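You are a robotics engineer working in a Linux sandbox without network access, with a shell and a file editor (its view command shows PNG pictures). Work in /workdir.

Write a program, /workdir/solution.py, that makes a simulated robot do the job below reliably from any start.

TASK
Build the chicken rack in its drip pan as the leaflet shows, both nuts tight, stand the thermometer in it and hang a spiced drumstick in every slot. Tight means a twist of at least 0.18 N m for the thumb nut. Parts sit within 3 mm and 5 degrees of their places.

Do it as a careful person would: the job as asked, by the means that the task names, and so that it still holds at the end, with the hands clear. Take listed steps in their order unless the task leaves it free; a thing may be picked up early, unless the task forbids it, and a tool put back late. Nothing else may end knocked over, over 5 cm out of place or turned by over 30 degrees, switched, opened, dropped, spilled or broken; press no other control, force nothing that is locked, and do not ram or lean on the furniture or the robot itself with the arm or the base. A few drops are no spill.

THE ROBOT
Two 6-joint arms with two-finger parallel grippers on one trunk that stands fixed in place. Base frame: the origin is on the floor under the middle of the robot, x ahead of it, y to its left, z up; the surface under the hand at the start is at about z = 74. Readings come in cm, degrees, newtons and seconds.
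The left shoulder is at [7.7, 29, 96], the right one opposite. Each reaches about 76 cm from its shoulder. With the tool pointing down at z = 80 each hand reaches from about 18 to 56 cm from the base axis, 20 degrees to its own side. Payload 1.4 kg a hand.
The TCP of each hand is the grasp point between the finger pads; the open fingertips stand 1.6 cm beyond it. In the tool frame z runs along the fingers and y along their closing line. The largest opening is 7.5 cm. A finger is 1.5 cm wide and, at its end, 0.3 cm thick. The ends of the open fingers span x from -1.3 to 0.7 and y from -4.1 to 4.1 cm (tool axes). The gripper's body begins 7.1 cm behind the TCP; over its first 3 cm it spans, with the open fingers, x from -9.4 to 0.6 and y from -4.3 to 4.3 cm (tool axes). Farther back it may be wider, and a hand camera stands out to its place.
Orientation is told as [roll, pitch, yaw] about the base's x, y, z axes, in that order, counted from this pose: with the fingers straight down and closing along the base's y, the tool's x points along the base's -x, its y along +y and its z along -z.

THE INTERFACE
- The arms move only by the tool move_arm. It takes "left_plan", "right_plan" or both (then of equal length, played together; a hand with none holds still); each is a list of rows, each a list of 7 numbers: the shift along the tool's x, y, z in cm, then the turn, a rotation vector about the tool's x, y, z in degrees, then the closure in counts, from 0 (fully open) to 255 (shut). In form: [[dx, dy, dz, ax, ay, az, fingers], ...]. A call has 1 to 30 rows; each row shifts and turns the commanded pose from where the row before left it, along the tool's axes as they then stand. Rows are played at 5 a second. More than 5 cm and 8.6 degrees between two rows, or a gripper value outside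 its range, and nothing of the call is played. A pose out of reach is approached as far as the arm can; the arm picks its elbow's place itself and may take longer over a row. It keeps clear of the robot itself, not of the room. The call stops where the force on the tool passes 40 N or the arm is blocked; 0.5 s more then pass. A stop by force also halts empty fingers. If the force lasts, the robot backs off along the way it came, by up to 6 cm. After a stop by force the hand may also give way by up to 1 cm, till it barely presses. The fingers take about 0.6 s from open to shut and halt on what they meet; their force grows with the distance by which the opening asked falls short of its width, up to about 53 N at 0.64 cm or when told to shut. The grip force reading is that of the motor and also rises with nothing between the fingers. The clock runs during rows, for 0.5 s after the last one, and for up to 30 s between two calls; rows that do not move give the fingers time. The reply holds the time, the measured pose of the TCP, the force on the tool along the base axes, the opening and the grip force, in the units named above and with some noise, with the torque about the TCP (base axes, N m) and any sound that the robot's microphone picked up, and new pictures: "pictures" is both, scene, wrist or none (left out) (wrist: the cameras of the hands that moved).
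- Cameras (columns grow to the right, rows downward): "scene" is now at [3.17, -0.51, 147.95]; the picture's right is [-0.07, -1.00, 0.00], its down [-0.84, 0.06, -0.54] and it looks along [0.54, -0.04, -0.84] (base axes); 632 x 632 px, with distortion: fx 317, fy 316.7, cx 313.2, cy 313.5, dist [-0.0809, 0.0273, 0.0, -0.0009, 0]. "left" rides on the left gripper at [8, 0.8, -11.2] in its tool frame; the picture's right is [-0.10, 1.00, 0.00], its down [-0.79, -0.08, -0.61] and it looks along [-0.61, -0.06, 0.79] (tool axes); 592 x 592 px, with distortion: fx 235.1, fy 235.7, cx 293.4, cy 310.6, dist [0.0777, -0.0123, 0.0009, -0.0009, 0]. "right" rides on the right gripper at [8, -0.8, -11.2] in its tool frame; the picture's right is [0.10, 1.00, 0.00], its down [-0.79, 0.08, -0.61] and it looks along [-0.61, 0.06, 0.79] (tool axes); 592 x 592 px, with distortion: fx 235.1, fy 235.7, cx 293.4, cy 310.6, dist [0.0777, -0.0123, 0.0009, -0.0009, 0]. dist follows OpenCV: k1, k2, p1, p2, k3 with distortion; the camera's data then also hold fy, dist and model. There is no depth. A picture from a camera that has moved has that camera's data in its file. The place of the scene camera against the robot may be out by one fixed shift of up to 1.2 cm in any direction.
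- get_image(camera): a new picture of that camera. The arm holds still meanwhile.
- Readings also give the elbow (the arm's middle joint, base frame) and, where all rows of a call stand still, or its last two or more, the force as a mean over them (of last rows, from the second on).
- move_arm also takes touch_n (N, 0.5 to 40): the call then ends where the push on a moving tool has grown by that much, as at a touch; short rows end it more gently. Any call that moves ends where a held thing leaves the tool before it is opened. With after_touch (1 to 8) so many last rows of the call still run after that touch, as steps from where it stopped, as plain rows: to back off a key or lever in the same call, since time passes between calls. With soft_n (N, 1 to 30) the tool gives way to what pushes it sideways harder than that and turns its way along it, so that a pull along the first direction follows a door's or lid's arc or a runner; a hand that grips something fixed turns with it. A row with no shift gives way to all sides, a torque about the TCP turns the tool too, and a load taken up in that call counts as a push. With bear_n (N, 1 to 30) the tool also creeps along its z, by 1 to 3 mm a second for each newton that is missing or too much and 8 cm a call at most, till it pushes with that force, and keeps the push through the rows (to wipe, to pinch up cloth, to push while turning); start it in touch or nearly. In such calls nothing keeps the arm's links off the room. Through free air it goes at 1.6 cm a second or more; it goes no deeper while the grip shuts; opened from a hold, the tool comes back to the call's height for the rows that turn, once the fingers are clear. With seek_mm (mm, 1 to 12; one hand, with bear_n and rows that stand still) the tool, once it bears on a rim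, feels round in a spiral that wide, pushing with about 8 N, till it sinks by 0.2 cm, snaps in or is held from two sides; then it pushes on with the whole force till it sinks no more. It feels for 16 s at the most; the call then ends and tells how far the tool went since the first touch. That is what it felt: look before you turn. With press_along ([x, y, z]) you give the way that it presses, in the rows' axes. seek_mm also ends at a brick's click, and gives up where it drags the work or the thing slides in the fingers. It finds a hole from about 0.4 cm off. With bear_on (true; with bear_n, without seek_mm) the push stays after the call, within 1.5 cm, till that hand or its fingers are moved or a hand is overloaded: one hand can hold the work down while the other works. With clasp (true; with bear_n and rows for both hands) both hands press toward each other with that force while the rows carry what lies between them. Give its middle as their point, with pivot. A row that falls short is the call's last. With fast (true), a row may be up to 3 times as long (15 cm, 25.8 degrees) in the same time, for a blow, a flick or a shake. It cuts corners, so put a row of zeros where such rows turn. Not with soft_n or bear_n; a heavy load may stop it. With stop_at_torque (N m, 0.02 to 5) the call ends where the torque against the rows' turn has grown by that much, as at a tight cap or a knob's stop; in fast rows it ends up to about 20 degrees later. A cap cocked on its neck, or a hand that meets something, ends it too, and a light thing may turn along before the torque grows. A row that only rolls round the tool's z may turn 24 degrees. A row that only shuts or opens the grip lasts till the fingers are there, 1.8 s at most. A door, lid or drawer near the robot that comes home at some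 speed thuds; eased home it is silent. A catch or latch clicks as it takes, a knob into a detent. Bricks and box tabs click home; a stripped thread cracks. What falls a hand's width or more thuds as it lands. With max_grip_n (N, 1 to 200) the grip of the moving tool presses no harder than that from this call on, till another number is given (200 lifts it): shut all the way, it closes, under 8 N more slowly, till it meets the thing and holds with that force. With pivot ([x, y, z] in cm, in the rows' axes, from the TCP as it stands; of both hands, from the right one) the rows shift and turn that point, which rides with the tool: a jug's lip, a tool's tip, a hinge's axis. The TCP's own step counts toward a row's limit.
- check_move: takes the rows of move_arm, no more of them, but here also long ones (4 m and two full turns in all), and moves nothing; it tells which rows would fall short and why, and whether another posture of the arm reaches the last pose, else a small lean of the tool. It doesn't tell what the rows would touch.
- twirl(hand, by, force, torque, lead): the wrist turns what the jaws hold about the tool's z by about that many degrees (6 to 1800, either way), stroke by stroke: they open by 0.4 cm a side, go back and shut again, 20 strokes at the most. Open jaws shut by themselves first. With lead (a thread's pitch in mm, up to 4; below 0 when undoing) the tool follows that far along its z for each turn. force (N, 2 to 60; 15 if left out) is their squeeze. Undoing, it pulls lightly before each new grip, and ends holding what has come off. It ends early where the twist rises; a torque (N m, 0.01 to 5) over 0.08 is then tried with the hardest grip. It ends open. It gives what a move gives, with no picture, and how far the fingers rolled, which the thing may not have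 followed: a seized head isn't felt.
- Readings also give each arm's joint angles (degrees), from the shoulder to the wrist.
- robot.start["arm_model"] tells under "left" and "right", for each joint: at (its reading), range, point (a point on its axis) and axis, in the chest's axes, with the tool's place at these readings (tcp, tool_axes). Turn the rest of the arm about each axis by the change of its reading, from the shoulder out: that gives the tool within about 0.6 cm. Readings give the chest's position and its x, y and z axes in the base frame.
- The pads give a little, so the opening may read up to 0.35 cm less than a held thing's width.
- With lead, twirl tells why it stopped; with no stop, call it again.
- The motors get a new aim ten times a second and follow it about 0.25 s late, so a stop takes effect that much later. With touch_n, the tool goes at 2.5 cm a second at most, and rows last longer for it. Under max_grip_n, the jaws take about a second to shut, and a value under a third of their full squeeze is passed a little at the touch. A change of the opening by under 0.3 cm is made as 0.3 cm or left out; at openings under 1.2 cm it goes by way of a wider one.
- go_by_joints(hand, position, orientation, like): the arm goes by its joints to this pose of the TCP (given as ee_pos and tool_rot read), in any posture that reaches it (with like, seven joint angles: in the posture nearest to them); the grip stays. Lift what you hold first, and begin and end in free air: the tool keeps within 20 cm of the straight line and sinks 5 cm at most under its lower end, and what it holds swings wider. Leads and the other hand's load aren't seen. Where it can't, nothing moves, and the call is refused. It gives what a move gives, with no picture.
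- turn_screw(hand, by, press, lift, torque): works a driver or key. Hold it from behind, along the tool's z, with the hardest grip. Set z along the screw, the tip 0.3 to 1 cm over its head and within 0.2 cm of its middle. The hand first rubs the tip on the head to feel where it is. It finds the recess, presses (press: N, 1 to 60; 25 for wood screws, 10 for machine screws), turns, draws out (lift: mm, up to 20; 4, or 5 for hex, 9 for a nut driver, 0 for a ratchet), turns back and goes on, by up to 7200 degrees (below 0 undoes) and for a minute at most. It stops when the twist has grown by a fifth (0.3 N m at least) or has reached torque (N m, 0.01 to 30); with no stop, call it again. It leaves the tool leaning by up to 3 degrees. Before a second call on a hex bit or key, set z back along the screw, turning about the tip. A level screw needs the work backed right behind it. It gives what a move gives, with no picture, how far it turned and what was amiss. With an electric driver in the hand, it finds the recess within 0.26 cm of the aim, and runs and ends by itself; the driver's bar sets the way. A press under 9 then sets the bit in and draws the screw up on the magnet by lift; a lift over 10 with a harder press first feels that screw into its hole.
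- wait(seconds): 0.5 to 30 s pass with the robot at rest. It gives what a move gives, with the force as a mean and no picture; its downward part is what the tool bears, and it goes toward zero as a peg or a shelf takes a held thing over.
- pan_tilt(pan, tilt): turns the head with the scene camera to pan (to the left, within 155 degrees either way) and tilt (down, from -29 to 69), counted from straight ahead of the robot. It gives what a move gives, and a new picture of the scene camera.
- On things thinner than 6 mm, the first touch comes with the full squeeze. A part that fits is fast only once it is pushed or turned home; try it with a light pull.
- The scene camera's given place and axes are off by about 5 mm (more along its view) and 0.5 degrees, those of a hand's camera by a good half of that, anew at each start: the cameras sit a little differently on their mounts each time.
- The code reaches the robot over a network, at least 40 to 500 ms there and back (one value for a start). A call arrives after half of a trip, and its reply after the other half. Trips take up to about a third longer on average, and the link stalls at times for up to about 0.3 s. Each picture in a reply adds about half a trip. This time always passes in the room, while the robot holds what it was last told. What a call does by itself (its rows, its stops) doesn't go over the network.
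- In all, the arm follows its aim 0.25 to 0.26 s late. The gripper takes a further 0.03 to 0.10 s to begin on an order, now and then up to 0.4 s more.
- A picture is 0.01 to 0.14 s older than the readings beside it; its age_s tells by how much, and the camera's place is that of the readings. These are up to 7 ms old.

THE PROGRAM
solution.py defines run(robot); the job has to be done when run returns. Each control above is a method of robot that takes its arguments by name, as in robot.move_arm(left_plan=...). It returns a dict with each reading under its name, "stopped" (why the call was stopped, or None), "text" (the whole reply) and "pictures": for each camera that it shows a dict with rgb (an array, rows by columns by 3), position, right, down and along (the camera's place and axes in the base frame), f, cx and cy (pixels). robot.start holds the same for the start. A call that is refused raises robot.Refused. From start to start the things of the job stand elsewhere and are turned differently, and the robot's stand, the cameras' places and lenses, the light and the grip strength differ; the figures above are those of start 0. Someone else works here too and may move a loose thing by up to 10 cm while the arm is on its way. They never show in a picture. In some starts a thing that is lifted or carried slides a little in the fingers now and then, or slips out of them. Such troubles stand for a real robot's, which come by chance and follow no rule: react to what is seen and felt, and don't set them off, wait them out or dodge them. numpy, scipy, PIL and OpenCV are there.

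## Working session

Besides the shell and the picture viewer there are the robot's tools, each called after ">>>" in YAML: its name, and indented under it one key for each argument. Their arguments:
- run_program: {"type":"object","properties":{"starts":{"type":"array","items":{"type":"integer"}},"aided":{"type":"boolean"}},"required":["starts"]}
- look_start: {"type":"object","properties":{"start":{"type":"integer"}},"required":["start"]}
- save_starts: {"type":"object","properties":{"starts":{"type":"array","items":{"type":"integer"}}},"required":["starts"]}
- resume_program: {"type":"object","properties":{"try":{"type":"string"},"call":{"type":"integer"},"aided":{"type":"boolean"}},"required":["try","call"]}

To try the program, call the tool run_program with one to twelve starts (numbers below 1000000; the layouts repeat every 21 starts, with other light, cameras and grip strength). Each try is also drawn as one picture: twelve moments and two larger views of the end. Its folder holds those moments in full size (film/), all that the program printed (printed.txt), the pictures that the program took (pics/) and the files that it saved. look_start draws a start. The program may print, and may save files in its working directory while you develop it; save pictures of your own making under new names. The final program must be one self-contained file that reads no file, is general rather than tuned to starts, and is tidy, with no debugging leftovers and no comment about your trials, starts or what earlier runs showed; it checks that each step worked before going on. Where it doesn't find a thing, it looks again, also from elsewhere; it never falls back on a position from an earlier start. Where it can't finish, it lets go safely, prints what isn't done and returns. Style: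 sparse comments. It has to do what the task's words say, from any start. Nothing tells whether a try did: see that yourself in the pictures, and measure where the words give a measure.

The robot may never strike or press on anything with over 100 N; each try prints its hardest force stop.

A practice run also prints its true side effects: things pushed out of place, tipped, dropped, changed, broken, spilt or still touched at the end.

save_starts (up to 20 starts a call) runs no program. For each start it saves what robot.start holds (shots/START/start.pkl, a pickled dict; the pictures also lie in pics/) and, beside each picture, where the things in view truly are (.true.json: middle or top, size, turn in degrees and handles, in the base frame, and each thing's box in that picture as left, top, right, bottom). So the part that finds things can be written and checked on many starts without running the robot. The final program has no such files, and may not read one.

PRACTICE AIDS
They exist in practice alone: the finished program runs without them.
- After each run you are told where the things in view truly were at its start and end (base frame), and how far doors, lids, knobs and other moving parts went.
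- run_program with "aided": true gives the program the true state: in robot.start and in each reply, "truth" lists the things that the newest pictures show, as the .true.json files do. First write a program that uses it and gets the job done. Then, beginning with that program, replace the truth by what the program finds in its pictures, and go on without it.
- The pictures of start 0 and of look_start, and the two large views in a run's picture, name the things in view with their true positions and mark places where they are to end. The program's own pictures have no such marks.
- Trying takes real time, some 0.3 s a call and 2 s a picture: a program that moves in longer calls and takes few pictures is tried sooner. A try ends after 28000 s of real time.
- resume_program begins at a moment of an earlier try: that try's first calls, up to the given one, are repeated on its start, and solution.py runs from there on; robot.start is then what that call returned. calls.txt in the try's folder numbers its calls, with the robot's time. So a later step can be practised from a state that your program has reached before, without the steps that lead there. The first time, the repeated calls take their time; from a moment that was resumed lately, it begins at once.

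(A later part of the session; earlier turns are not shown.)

```bash
cd /workdir && cat src/f_world.py src/g_find.py
```

```text
# ---------------------------------------------------------------- what is known of the room

PLAY_SD = np.array([0.06, 0.06, 0.07, 0.12, 0.12, 0.1])
SLACK = np.array([0.15, 0.08, 0.06, 0.07, 0.1, 0.08])
ARM_ERRORS = {
    'offset': (0, [1.0, 1.0, 1.0, 1.8, 1.8, 1.8]),
    'play': (0, PLAY_SD),
    'slack': (SLACK, 0.7 * SLACK),
    'sag': ([0, 0.04, 0.05, 0.5, 0.5, 0], [0, 0.04, 0.05, 0.3, 0.3, 0]),
    'base': (0, [0.5, 0.5, 0.4, 0.6, 0.6, 0.1]),
    'mount': (0, [0.2, 0.2, 0.35, 0.25, 0.25, 0.25]),
}
HEAD_SD = np.array([0.6, 0.6, 0.9, 0.5, 0.5, 0.5])
MASS = {'upright': 0.15, 'brace': 0.1, 'rail': 0.25, 'drumstick': 0.08, 'thermometer': 0.03, 'nut': 0.01}


def twist(x):
    return pose(x[:3], turn(x[3:]))


def twist_of(T):
    return np.r_[T[:3, 3], turn_of(T)]


def adjoint(T):
    A = np.zeros((6, 6))
    A[:3, :3] = A[3:, 3:] = T[:3, :3]
    A[:3, 3:] = np.radians(np.cross(T[:3, 3], T[:3, :3].T).T)
    return A


def lying(shift, spin):
    return np.array([shift, shift, 0.02, 0.05, 0.05, spin])


class Thing:
    def __init__(self, kind, slot):
        self.kind, self.shape, self.slot = kind, SHAPES[kind], slot
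        self.local = np.eye(4)
        self.parent = None
        self.known = False
        self.done = False


class Match:
    """The edge points of one thing in one picture."""

    def __init__(self, thing, shape, points, relative, J):
        self.thing, self.shape, self.points, self.relative, self.J = thing, shape, points, relative, J
        self.share = self.firm = 0.0

    def linearise(self, view, x):
        M = self.relative @ twist(x)
        P = apply(M, self.points[:, :3])
        self.uv, D = view.slope(P)
        D = D @ M[:3, :3]
        piece = np.einsum('nij,nj->ni', D, self.points[:, 3:6])
        normal = unit(piece[:, ::-1] * [1, -1])
        outward = np.einsum('nij,nj->ni', D, self.points[:, 6:9])
        self.normal = normal * np.where((normal * outward).sum(1) < 0, -1, 1)[:, None]
        self.length = np.minimum(np.linalg.norm(piece, axis=1) / 4, 1)
        self.flow = np.concatenate([D, np.radians(np.cross(self.points[:, None, :3], D))], 2)
        self.A = np.einsum('ni,nij->nj', self.normal, self.flow)
        self.noise = np.hypot(0.6, self.shape.rough * view.f[0] / P[:, 2])

    def spread(self, cov):
        return np.sqrt(np.maximum(np.einsum('ni,ij,nj->n', self.A, cov, self.A), 0))

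    def measure(self, view, reach):
        """Normal equations for the pose; a common outward bias of the edges is left free."""
        reach = np.maximum(reach, 2.5 * self.noise)
        offset, clear = view.find_edges(self.uv, self.normal, self.points[:, 9], reach)
        scale = np.maximum(self.noise, reach / 3)
        weight = self.length * clear / (1 + (offset / scale / 1.5) ** 2) ** 2 / (1.3 * scale) ** 2
        self.good = (abs(offset) < 1.8 * self.noise) & (clear > 0.2)
        ways = self.length[:, None] * (self.normal @ circle(16)[:8, :2].T) ** 2
        self.share = self.length @ self.good / self.length.sum()
        self.firm = min(self.share, 0.1 + ((self.good @ ways + 0.7) / (ways.sum(0) + 0.7)).min())
        A = np.c_[self.A, 0.4 * self.noise]
        H, g = A.T @ (weight[:, None] * A), A.T @ (weight * offset)
        k = H[:6, 6] / (H[6, 6] + 1)
        return H[:6, :6] - np.outer(k, H[6, :6]), g[:6] - k * g[6]


class World:
    """One Kalman filter over the errors of the arms and cameras and the poses of all things."""

    def __init__(self, start):
        self.size = 0
        self.rng = np.random.default_rng(0)
        self.slots = {(h, part): self.reserve() for h in HANDS for part in ARM_ERRORS}
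        self.slots['head'] = self.reserve()
        counts = {'upright': 2, 'nut': 2, 'board': 2, 'drumstick': 2 * len(SLOTS)}
        self.things = [Thing(kind, self.reserve()) for kind in SHAPES for _ in range(counts.get(kind, 1))]
        self.x = np.zeros(self.size)
        sd = np.zeros(self.size)
        sd[self.slots['head']] = HEAD_SD
        self.q, self.told, self.width, self.mount = {}, {}, {}, {}
        self.side = {h: np.zeros(6) for h in HANDS}
        for h in HANDS:
            for part, prior in ARM_ERRORS.items():
                self.x[self.slots[h, part]], sd[self.slots[h, part]] = prior
        self.P = np.diag(sd ** 2)
        self.read(start)
        self.head = camera_pose(start['pictures']['scene'])
        for h in HANDS:
            self.mount[h] = inv(self.told[h]) @ camera_pose(start['pictures'][h])

    def reserve(self):
        self.size += 6
        return slice(self.size - 6, self.size)

    def all(self, kind):
        return [t for t in self.things if t.kind == kind]

    def one(self, kind):
        return self.all(kind)[0]

    def held(self, hand):
        return next((t for t in self.things if t.known and t.parent == hand), None)

    def read(self, reply):
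        for h in HANDS:
            roll, pitch, yaw = reply[h + '_tool_rot']
            T = pose(reply[h + '_ee_pos'], Rz(yaw) @ Ry(pitch) @ Rx(roll) @ DOWN)
            self.note(h, T, np.delete(np.array(reply[h + '_joint angles'], float), 2), 0.3)
            self.width[h] = float(reply[h + '_width'])

    def note(self, hand, T, q, weight):
        """Takes in the tool's pose as read, with joint angles that count by the given weight."""
        F, trust = forward(hand, q), np.array([4, 4, 4, 1, 1, 1])
        J = jacobian(hand, q, F[:3, 3]) * trust[:, None]
        q = q + np.linalg.solve(J.T @ J + weight * np.eye(6), J.T @ (gap(F, T) * trust))
        if hand in self.q:
            moved = np.maximum(abs(q - self.q[hand]) - 0.06, 0)
            self.shake(hand, moved / 3 + moved.max() / 15)
            self.side[hand] = np.clip(self.side[hand] + (q - self.q[hand]) / (SLACK + 0.05), -1, 1)
        self.q[hand], self.told[hand] = q, T

    def shake(self, hand, amount):
        keep, i = np.exp(-amount * np.ones(6)), self.slots[hand, 'play']
        self.x[i] *= keep
        self.P[i] *= keep[:, None]
        self.P[:, i] *= keep
        self.P[i, i] += np.diag((1 - keep ** 2) * PLAY_SD ** 2)

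    def torque(self, hand, q):
        load = self.held(hand)
        return weight_torque(hand, q, MASS[load.kind] if load else 0.0)

    def error(self, hand, part):
        return self.x[self.slots[hand, part]]

    def joint_error(self, hand, q, side=None):
        return (self.error(hand, 'offset') + self.error(hand, 'play') + self.error(hand, 'sag') * self.torque(hand, q)
                - self.error(hand, 'slack') * (self.side[hand] if side is None else side))

    def base(self, hand):
        return pose(shoulder(hand)) @ twist(self.error(hand, 'base')) @ pose(-shoulder(hand))

    def joints(self, hand):
        return self.q[hand] + self.joint_error(hand, self.q[hand])

    def frame(self, what):
        """The pose of a thing, a hand or the room, and how it hangs on the state."""
        if isinstance(what, Thing):
            return self.attached(self.frame(what.parent), what.local, what.slot)
        J = np.zeros((6, self.size))
        if what is None:
            return np.eye(4), J
        q = self.joints(what)
        T = forward(what, q)
        own = np.kron(np.eye(2), T[:3, :3].T) @ jacobian(what, q, T[:3, 3])
        J[:, self.slots[what, 'offset']] = J[:, self.slots[what, 'play']] = own
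        J[:, self.slots[what, 'sag']] = own * self.torque(what, q)
        J[:, self.slots[what, 'slack']] = -own * self.side[what]
        J[:, self.slots[what, 'base']] = adjoint(inv(T) @ pose(shoulder(what)))
        return self.base(what) @ T, J

    @staticmethod
    def attached(frame, local, slot):
        J = adjoint(inv(local)) @ frame[1]
        J[:, slot] += np.eye(6)
        return frame[0] @ local, J

    def camera(self, name):
        if name == 'scene':
            i = self.slots['head']
            return self.attached(self.frame(None), self.head @ twist(self.x[i]), i)
        i = self.slots[name, 'mount']
        return self.attached(self.frame(name), self.mount[name] @ twist(self.x[i]), i)

    def pose(self, what):
        if isinstance(what, Thing):
            return self.pose(what.parent) @ what.local
        return np.eye(4) if what is None else self.base(what) @ forward(what, self.joints(what))

    def relative(self, thing, to):
        (T, J), (B, K) = self.frame(thing), self.frame(to)
        return inv(B) @ T, J - adjoint(inv(T) @ B) @ K

    def doubt(self, thing, to, point=(0, 0, 0)):
        """Standard deviations, in base axes, of where a point of the thing is against another frame."""
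        J = self.pose(thing)[:3, :3] @ (adjoint(inv(pose(point))) @ self.relative(thing, to)[1])[:3]
        return np.sqrt(np.diag(J @ self.P @ J.T))

    def put(self, thing, T, sd, parent=None):
        thing.local, thing.parent, thing.known = inv(self.pose(parent)) @ T, parent, True
        self.P[thing.slot] = 0
        self.P[:, thing.slot] = 0
        self.loosen(thing, sd)

    def loosen(self, thing, sd, axes=np.eye(3), about=None):
        """Adds doubt along and about the given axes, which stand at the thing's origin or at a given point."""
        T = self.pose(thing)
        A = adjoint(inv(T) @ pose(T[:3, 3] if about is None else about, axes)) * np.asarray(sd, float)
        self.P[thing.slot, thing.slot] += A @ A.T

    def hand_over(self, thing, parent):
        local, J = self.relative(thing, parent)
        self.P[thing.slot] = J @ self.P
        self.P[:, thing.slot] = self.P @ J.T
        thing.local, thing.parent = local, parent

    def assume(self, thing, miss, sd):
        """Takes it as measured that miss(the thing's pose in its parent) is zero."""
        r = np.asarray(miss(thing.local), float)
        J = np.zeros((len(r), self.size))
        J[:, thing.slot] = np.array([miss(thing.local @ twist(1e-3 * e)) - r for e in np.eye(6)]).T * 1e3
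        K = self.P @ J.T @ np.linalg.inv(J @ self.P @ J.T + np.diag(np.square(sd)))
        self.correct(-K @ r, K @ J @ self.P)

    def correct(self, change, gained):
        self.P -= (gained + gained.T) / 2
        self.x += change
        for t in self.things:
            t.local = t.local @ twist(change[t.slot])

    def then(self, view):
        """The same room, with the arms as they stood for that picture."""
        past = copy.copy(self)
        past.q, past.side, past.width, past.head = view.readings
        return past

    def view(self, camera, picture):
        view = View(camera, picture)
        if camera == 'scene':
            self.head = view.told
        else:
            self.note(camera, view.told @ inv(self.mount[camera]), self.q[camera], 0.1)
        view.readings = dict(self.q), dict(self.side), dict(self.width), self.head
        return view

    def hidden(self, camera, eye, P, but=None):
        out = STAND.hides(eye, P)
        for t in self.things:
            if t.known and t is not but:
                B = inv(self.pose(t))
                out |= t.shape.hides(apply(B, eye), apply(B, P))
        for h in HANDS:
            T, (_, points, axes) = self.pose(h), chain(h, self.joints(h))
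            grow = 0.1 if h == camera else 0.4
            out |= gripper_shape(round(self.width[h], 1)).hides(apply(inv(T), eye), apply(inv(T), P), grow)
            if h != camera:
                balls, D = arm_balls(h, points, axes) - eye, P - eye
                t = np.clip(balls @ D.T / (D * D).sum(1), 0, 1)
                out |= (np.linalg.norm(t[..., None] * D - balls[:, None], axis=2) < ARM_RADII[:, None]).any(0)
        return out

    def matches(self, view, skip):
        C, K = self.camera(view.camera)
        found = []
        for t in self.things:
            if t.known and t not in skip and (t.kind != 'table' or view.camera == 'scene'):
                T, J = self.frame(t)
                M = inv(C) @ T
                E = t.shape.outline(inv(M)[:3, 3])
                E = E[view.inside(apply(M, E[:, :3]))]
                ends = view.project(apply(M, E[:, :3] + E[:, 3:6])) - view.project(apply(M, E[:, :3]))
                share = np.clip(np.linalg.norm(ends, axis=1) / 2.5, 1e-3, 1)
                E[:, 3:6] /= share[:, None]
                E = E[np.diff(np.floor(np.cumsum(share)), prepend=0) > 0]
                found.append(Match(t, t.shape, E, M, J - adjoint(inv(M)) @ K))
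        if not found:
            return []
        hidden = self.hidden(view.camera, C[:3, 3], np.vstack([apply(C @ m.relative, m.points[:, :3]) for m in found]))
        for m, mask in zip(found, np.split(hidden, np.cumsum([len(m.points) for m in found]))):
            m.points = m.points[~mask]
        return [m for m in found if len(m.points) >= 8]

    def see_fingers(self, view):
        """Learns from the open fingers in the picture how a hand's camera sits on its mount."""
        hand, i = view.camera, self.slots[view.camera, 'mount']
        mount, shape = self.mount[hand] @ twist(self.x[i]), gripper_shape(OPEN)
        J = np.zeros((6, self.size))
        J[:, i] = -adjoint(mount)
        match = Match(None, shape, np.c_[shape.edges[:, :9], shape.edges[:, 12]], inv(mount), J)
        self.fit(view, [match], 0.6)
        return match.firm

    def see(self, view, skip=(), search=True):
        """Fits all known things to the picture; gives the share of each one's edges that was found."""
        matches = self.matches(view, skip)
        if matches:
            self.fit(view, matches, 0.4, search)
        return {m.thing: m.firm for m in matches}

    def fit(self, view, matches, enough, search=True):
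        J = np.vstack([m.J for m in matches])
        jitter = []
        for m in matches:
            P = m.points[:, :3]
            shift = 0.3 * m.shape.rough + 0.15 * norm(apply(m.relative, P.mean(0))) / view.f[0]
            A = adjoint(pose(P.mean(0))) * np.repeat([shift, math.degrees(shift / (norm(P.std(0)) + 0.5))], 3)
            jitter.append(A @ A.T)
        S = J @ self.P @ J.T + block_diag(*jitter)
        blocks = [slice(6 * k, 6 * k + 6) for k in range(len(matches))]
        x, eye = np.zeros(len(S)), np.eye(len(S))

        def solve(x, reach, use):
            H, g = np.zeros_like(S), np.zeros(len(S))
            for m, i in zip(matches, blocks):
                m.linearise(view, x[i])
                own, pull = m.measure(view, np.full(len(m.points), reach))
                if use(m):
                    H[i, i], g[i] = own, pull + own @ x[i]
            cov = np.linalg.solve(eye + S @ H, S)
            return cov @ g, cov, H

        # First the errors that shift the whole picture, then those of single things.
        x = self.search(view, matches, blocks, x, S) if search else x
        own = {m: self.P[m.thing.slot, m.thing.slot] if m.thing else S for m in matches}
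        steady = [m for m in matches if not search or np.mean(m.spread(own[m])) < 3] or matches
        for reach in (6, 4, 3):
            x, cov, _ = solve(x, reach, lambda m: m in steady and (reach > 3 or m.share > 0.25))
        for m, i in zip(matches, blocks):
            if m not in steady:
                x = self.search(view, [m], [i], x, cov)
        for reach in (4, 3, 2.2):
            x, _, _ = solve(x, reach, lambda m: True)
        for reach in (2, 1.8):
            x, _, H = solve(x, reach, lambda m: m.firm > enough)
        if sum(m.length.sum() * (m.share - enough) for m in matches) > 0:
            G = self.P @ J.T
            self.correct(G @ np.linalg.solve(S, x), G @ np.linalg.solve(eye + H @ S, H) @ G.T)
        else:
            for m in matches:
                m.firm = min(m.firm, enough)

    def search(self, view, matches, blocks, start, cov):
        """A random search, narrowing round by round, for the likely errors that lay the edges on the picture's."""
        values, vectors = np.linalg.eigh((cov + cov.T) / 2)
        root = vectors * np.sqrt(np.maximum(values, 0))
        for m, i in zip(matches, blocks):
            m.linearise(view, start[i])
        flow = np.vstack([m.flow @ root[i] for m, i in zip(matches, blocks)])
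        pick = self.rng.permutation(len(flow))[:350]
        uv, normal, length, look = (np.concatenate(v)[pick] for v in zip(
            *[(m.uv, m.normal, m.length, m.points[:, 9]) for m in matches]))
        _, sizes, ways = np.linalg.svd(np.einsum('ni,nij->nj', normal, flow[pick]), full_matrices=False)
        sizes = sizes[:8] / math.sqrt(len(pick))
        sizes = sizes[sizes > 0.6]
        if not len(sizes):
            return start
        ways = ways[:len(sizes)]
        flow = (flow[pick] @ ways.T).reshape(-1, len(sizes))
        weights = (field_weights(normal, look) * (length / length.sum())[:, None]).astype(np.float32).ravel()
        best = np.zeros((1, len(sizes)))
        for blur, step in ((5, 99), (5, 6), (2.5, 4), (2.5, 2), (1.2, 1.5), (1.2, 0.7)):
            blur = min(blur, 5 if sizes[0] > 5 else 2.5 if sizes[0] > 2 else 1.2)
            steps = self.rng.normal(size=(400, len(sizes))) * np.minimum(1.2, step / sizes / math.sqrt(len(sizes)))
            tries = np.r_[best, best[self.rng.integers(len(best), size=400)] + steps]
            seen = view.at(view.edge_field(blur), uv + (tries @ flow.T).reshape(len(tries), -1, 2))
            score = seen.reshape(len(tries), -1) @ weights - 0.004 * (tries ** 2).sum(1)
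            best = tries[np.argsort(-score)[:12]]
        return start + root @ ways.T @ best[0]


# ---------------------------------------------------------------- finding things

# For each kind: its colour, the turn after which it looks the same, and the ways in which it can lie.
KINDS = {
    'table': (None, 0, [pose()]),
    'leaflet': ('grey', 60, [pose()]),
    'board': ('laden', 180, [pose()]),
    'drumstick': ('orange', 360, [pose(1.9 * Z, Rx(96))]),
    'pan': ('grey', 180, [pose()]),
    'rail': ('grey', 180, [pose()]),
    'brace': ('grey', 180, [pose(0.6 * Z)]),
    'upright': ('grey', 180, [pose(), pose(1.4 * Z, Ry(91.3)), pose(1.4 * Z, Ry(-91.3))]),
    'block': ('pine', 90, [pose()]),
    'thermometer': ('grey', 360, [pose(1.8 * Z, Rx(90)), pose(1.1 * Z, Rx(77)), pose(4.15 * Z, Rx(180))]),
    'nut': ('black', 0, [pose(), pose(1.8 * Z, Rx(180))]),
}
ALIKE = {'grey': ('grey', 'laden', 'orange', 'black'), 'black': ('black', 'grey'), 'orange': ('orange',),
         'laden': ('laden',), 'pine': ('laden', 'orange', 'grey')}


class Template:
    """Points on, just inside and just outside the outline of a shape in one picture."""

    def __init__(self, shape, T, view, C, count):
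        self.view, self.to_camera, self.origin = view, inv(C), T[:3, 3]
        eye = apply(inv(T), C[:3, 3])
        E = shape.outline(eye)
        total = np.cumsum(np.linalg.norm(E[:, 3:6], axis=1))
        E = E[np.searchsorted(total, (np.arange(count) + 0.5) / count * total[-1])]
        P = E[:, :3]
        across = unit(np.cross(E[:, 3:6], eye - P))
        across *= np.where((across * E[:, 6:9]).sum(1) < 0, -1, 1)[:, None]
        middles = (P + np.roll(P, count // 3, 0))[::2] / 2
        probes = np.r_[P + 0.6 * across, P - 1.0 * across, P - 0.5 * across, middles]
        on = np.split(shape.hides(eye, 3 * probes - 2 * eye), [count, 2 * count, 3 * count])
        inner = P - np.select(on[1:3], [0.5, 0.3], 0.16)[:, None] * across
        self.inner, self.outer = apply(T, np.r_[inner[~on[0]], middles[on[3]]]), apply(T, probes[:count][~on[0]])
        seen = ~shape.hides(eye, P)
        self.edges = apply(T, P[seen])
        uv, along, outward = (view.project(apply(inv(C) @ T, P + d)) for d in (0, E[:, 3:6], 0.1 * across))
        normal = unit((along - uv)[:, ::-1] * [1, -1])
        self.weights = field_weights(normal * np.sign((normal * (outward - uv)).sum(1))[:, None], E[:, 9])[seen]

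    def trim(self, world, thing):
        """Drops the points that are out of sight; gives the share that is left."""
        P = np.r_[self.inner, self.outer, self.edges]
        seen = self.view.inside(apply(self.to_camera, P))
        seen &= ~world.hidden(self.view.camera, inv(self.to_camera)[:3, 3], np.maximum(P, [-999, -999, TABLE + 0.7]), thing)
        a, b, c = np.split(seen, [len(self.inner), len(P) - len(self.edges)])
        self.inner, self.outer, self.edges, self.weights = self.inner[a], self.outer[b], self.edges[c], self.weights[c]
        return min(a.mean(), b.mean(), c.mean())

    def read(self, image, points, moves):
        """The picture's values at the points, for each move (x, y, turn) of the shape."""
        c, s = np.cos(np.radians(moves[:, 2:])), np.sin(np.radians(moves[:, 2:]))
        x, y, z = (points - self.origin).T
        P = np.stack([c * x - s * y + moves[:, :1], s * x + c * y + moves[:, 1:2], z + 0 * c], -1)
        return self.view.at(image, self.view.project(apply(self.to_camera, P + self.origin).astype(np.float32)))

    def contrast(self, image, moves):
        return self.read(image, self.inner, moves).mean(1) - self.read(image, self.outer, moves).mean(1)

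    def sharpness(self, blur, moves):
        return (self.read(self.view.edge_field(blur), self.edges, moves) * self.weights).sum(2).mean(1)


def ground(world, P):
    """The height of the table, a board or the pan's floor under each point."""
    height = np.full(len(P), TABLE)
    for t in world.all('board') + world.all('pan'):
        if t.known:
            over = t.shape.distance(apply(inv(world.pose(t)), P) * [1, 1, 0] + 0.15 * Z) < 0
            height[over] = TABLE + (BOARD if t.kind == 'board' else FLOOR)
    return height


def spots(world, centre, radius, step, inset=0.0):
    line, table = np.arange(-radius, radius + 0.1, step), world.one('table')
    P = np.stack(np.meshgrid(line, line, [0]), -1).reshape(-1, 3)
    P = P[np.linalg.norm(P, axis=1) <= radius] + [*centre[:2], TABLE]
    return P[(abs(apply(inv(table.local), P)) < table.shape.high * [0, 0, 1] + [35 - inset, 52 - inset, 0]).all(1)] if table.known else P


class Finder:
    """Searches one picture for a thing that lies on the table."""

    def __init__(self, world, view, thing):
        self.world, self.view, self.thing = world.then(view), view, thing
        self.camera = self.world.camera(view.camera)[0]
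        self.colour, self.period, self.rests = KINDS[thing.kind]
        self.step, self.turn = 1.0 if thing.shape.extent > 17 else 0.6, min(20, 90 / thing.shape.extent)
        self.image = self.unexplained() if self.colour else None

    def unexplained(self):
        """The map of the thing's colour, toned down where the robot or another thing accounts for it."""
        world, view = self.world, self.view
        mask = np.zeros(view.rgb.shape[:2], np.uint8)
        bodies = [(t.shape.solids[self.colour == 'black' and t.kind == 'pan':], world.pose(t)) for t in world.things
                  if t.known and t is not self.thing and (t.kind == 'leaflet' or KINDS[t.kind][0] in ALIKE[self.colour])]
        bodies += [(gripper_shape(round(world.width[h], 1)).solids, world.pose(h)) for h in HANDS]
        for solids, T in bodies + [(STAND.solids, pose())]:
            for *_, corners in solids:
                t = np.linspace(0, 1, 9 if np.ptp(corners) > 20 else 1)[:, None, None, None]
                P = apply(inv(self.camera) @ T, (corners + t * (corners[:8, None] - corners)).reshape(-1, 3))
                P = P[P[:, 2] > 0.5 * abs(P[:, :2]).max(1)]
                if len(P):
                    hull = cv2.convexHull(view.project(P).round().astype(np.int32))
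                    cv2.fillConvexPoly(mask, hull, 1)
                    cv2.polylines(mask, [hull], True, 1, 2)
        return np.where(mask, 0.2 * view.colour(self.colour), view.colour(self.colour))

    def guesses(self, grid, fallen, by_edges):
        """Rough poses with their scores."""
        grid, found = grid[self.view.inside(apply(inv(self.camera), grid), -20)], []
        for rest in self.rests[:None if fallen else 1] if len(grid) else ():
            for yaw in np.arange(-self.period / 2, self.period / 2 + 0.1, self.turn):
                T = pose(grid.mean(0), Rz(yaw)) @ rest
                template = Template(self.thing.shape, T, self.view, self.camera, 48)
                moves = grid - grid.mean(0)
                if by_edges:
                    scores = template.sharpness(2.5, moves)
                else:
                    moves = moves[template.read(self.image, template.inner[-2:], moves).max(1) > 0.15]
                    moves = moves[template.read(self.image, template.inner[::7], moves).mean(1) > 0.3]
                    scores = template.contrast(self.image, moves) + template.sharpness(2.5, moves)
                for _ in range(12 if len(moves) else 0):
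                    best = scores.argmax()
                    found.append((scores[best], shifted(T, moves[best])))
                    scores[np.linalg.norm(moves - moves[best], axis=1) < 2] = -1
        return found


def distinct(found, count):
    picked = []
    for score, T in sorted(found, key=lambda f: -f[0]):
        if score > 0 and len(picked) < count and all(norm(gap(T, U) * np.repeat([1, 0.05], 3)) > 2 for _, U in picked):
            picked.append((score, T))
    return picked


def find(world, views, thing, centre, radius, fallen=False, count=8):
    """The likeliest poses of a thing, judged in all the pictures together, with their scores, best first."""
    finders = [Finder(world, view, thing) for view in views]
    first, found = finders[0], []
    grid = spots(world, centre, radius, first.step)
    modes = [True] if first.image is None else [False, True] if fallen and radius < 16 else [False]
    guesses = [g for f in finders for by_edges in modes for g in distinct(f.guesses(grid, fallen, by_edges), count)]
    for _, T in distinct(guesses, 3 * count):
        T = shifted(T, (ground(world, T[None, :3, 3])[0] - TABLE) * Z * (thing.kind in MASS))
        judges = []
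        for f in finders:
            template = Template(thing.shape, T, f.view, f.camera, 110)
            pixels = f.view.f[0] / norm(f.camera[:3, 3] - T[:3, 3])
            weight = template.trim(f.world, thing) ** 2 * min(1, pixels * thing.shape.extent / 20)
            judges += [(f, template, weight, pixels)] * bool(weight > 0.03)
        best, scores = np.zeros(3), np.zeros(1)
        for scale in (0.8, 0.5, 0.25, 0.1) if judges else ():
            moves = best + world.rng.normal(size=(50, 3)) * [first.step, first.step, 0.7 * min(first.turn, first.period)] * scale
            moves[0], scores = best, 0
            for f, template, weight, pixels in judges:
                sharpness = template.sharpness(2.5 if scale * pixels > 2 else 1.2, moves)
                scores += weight * (1.4 * sharpness + 0.6 * (sharpness if f.image is None else template.contrast(f.image, moves)))
            best = moves[scores.argmax()]
        found.append((scores.max() / (sum(j[2] for j in judges) + 0.2),
                      pose(T[:3, 3] + [best[0], best[1], 0], Rz(best[2]) @ T[:3, :3])))
    return distinct(found, 3 * count)
```

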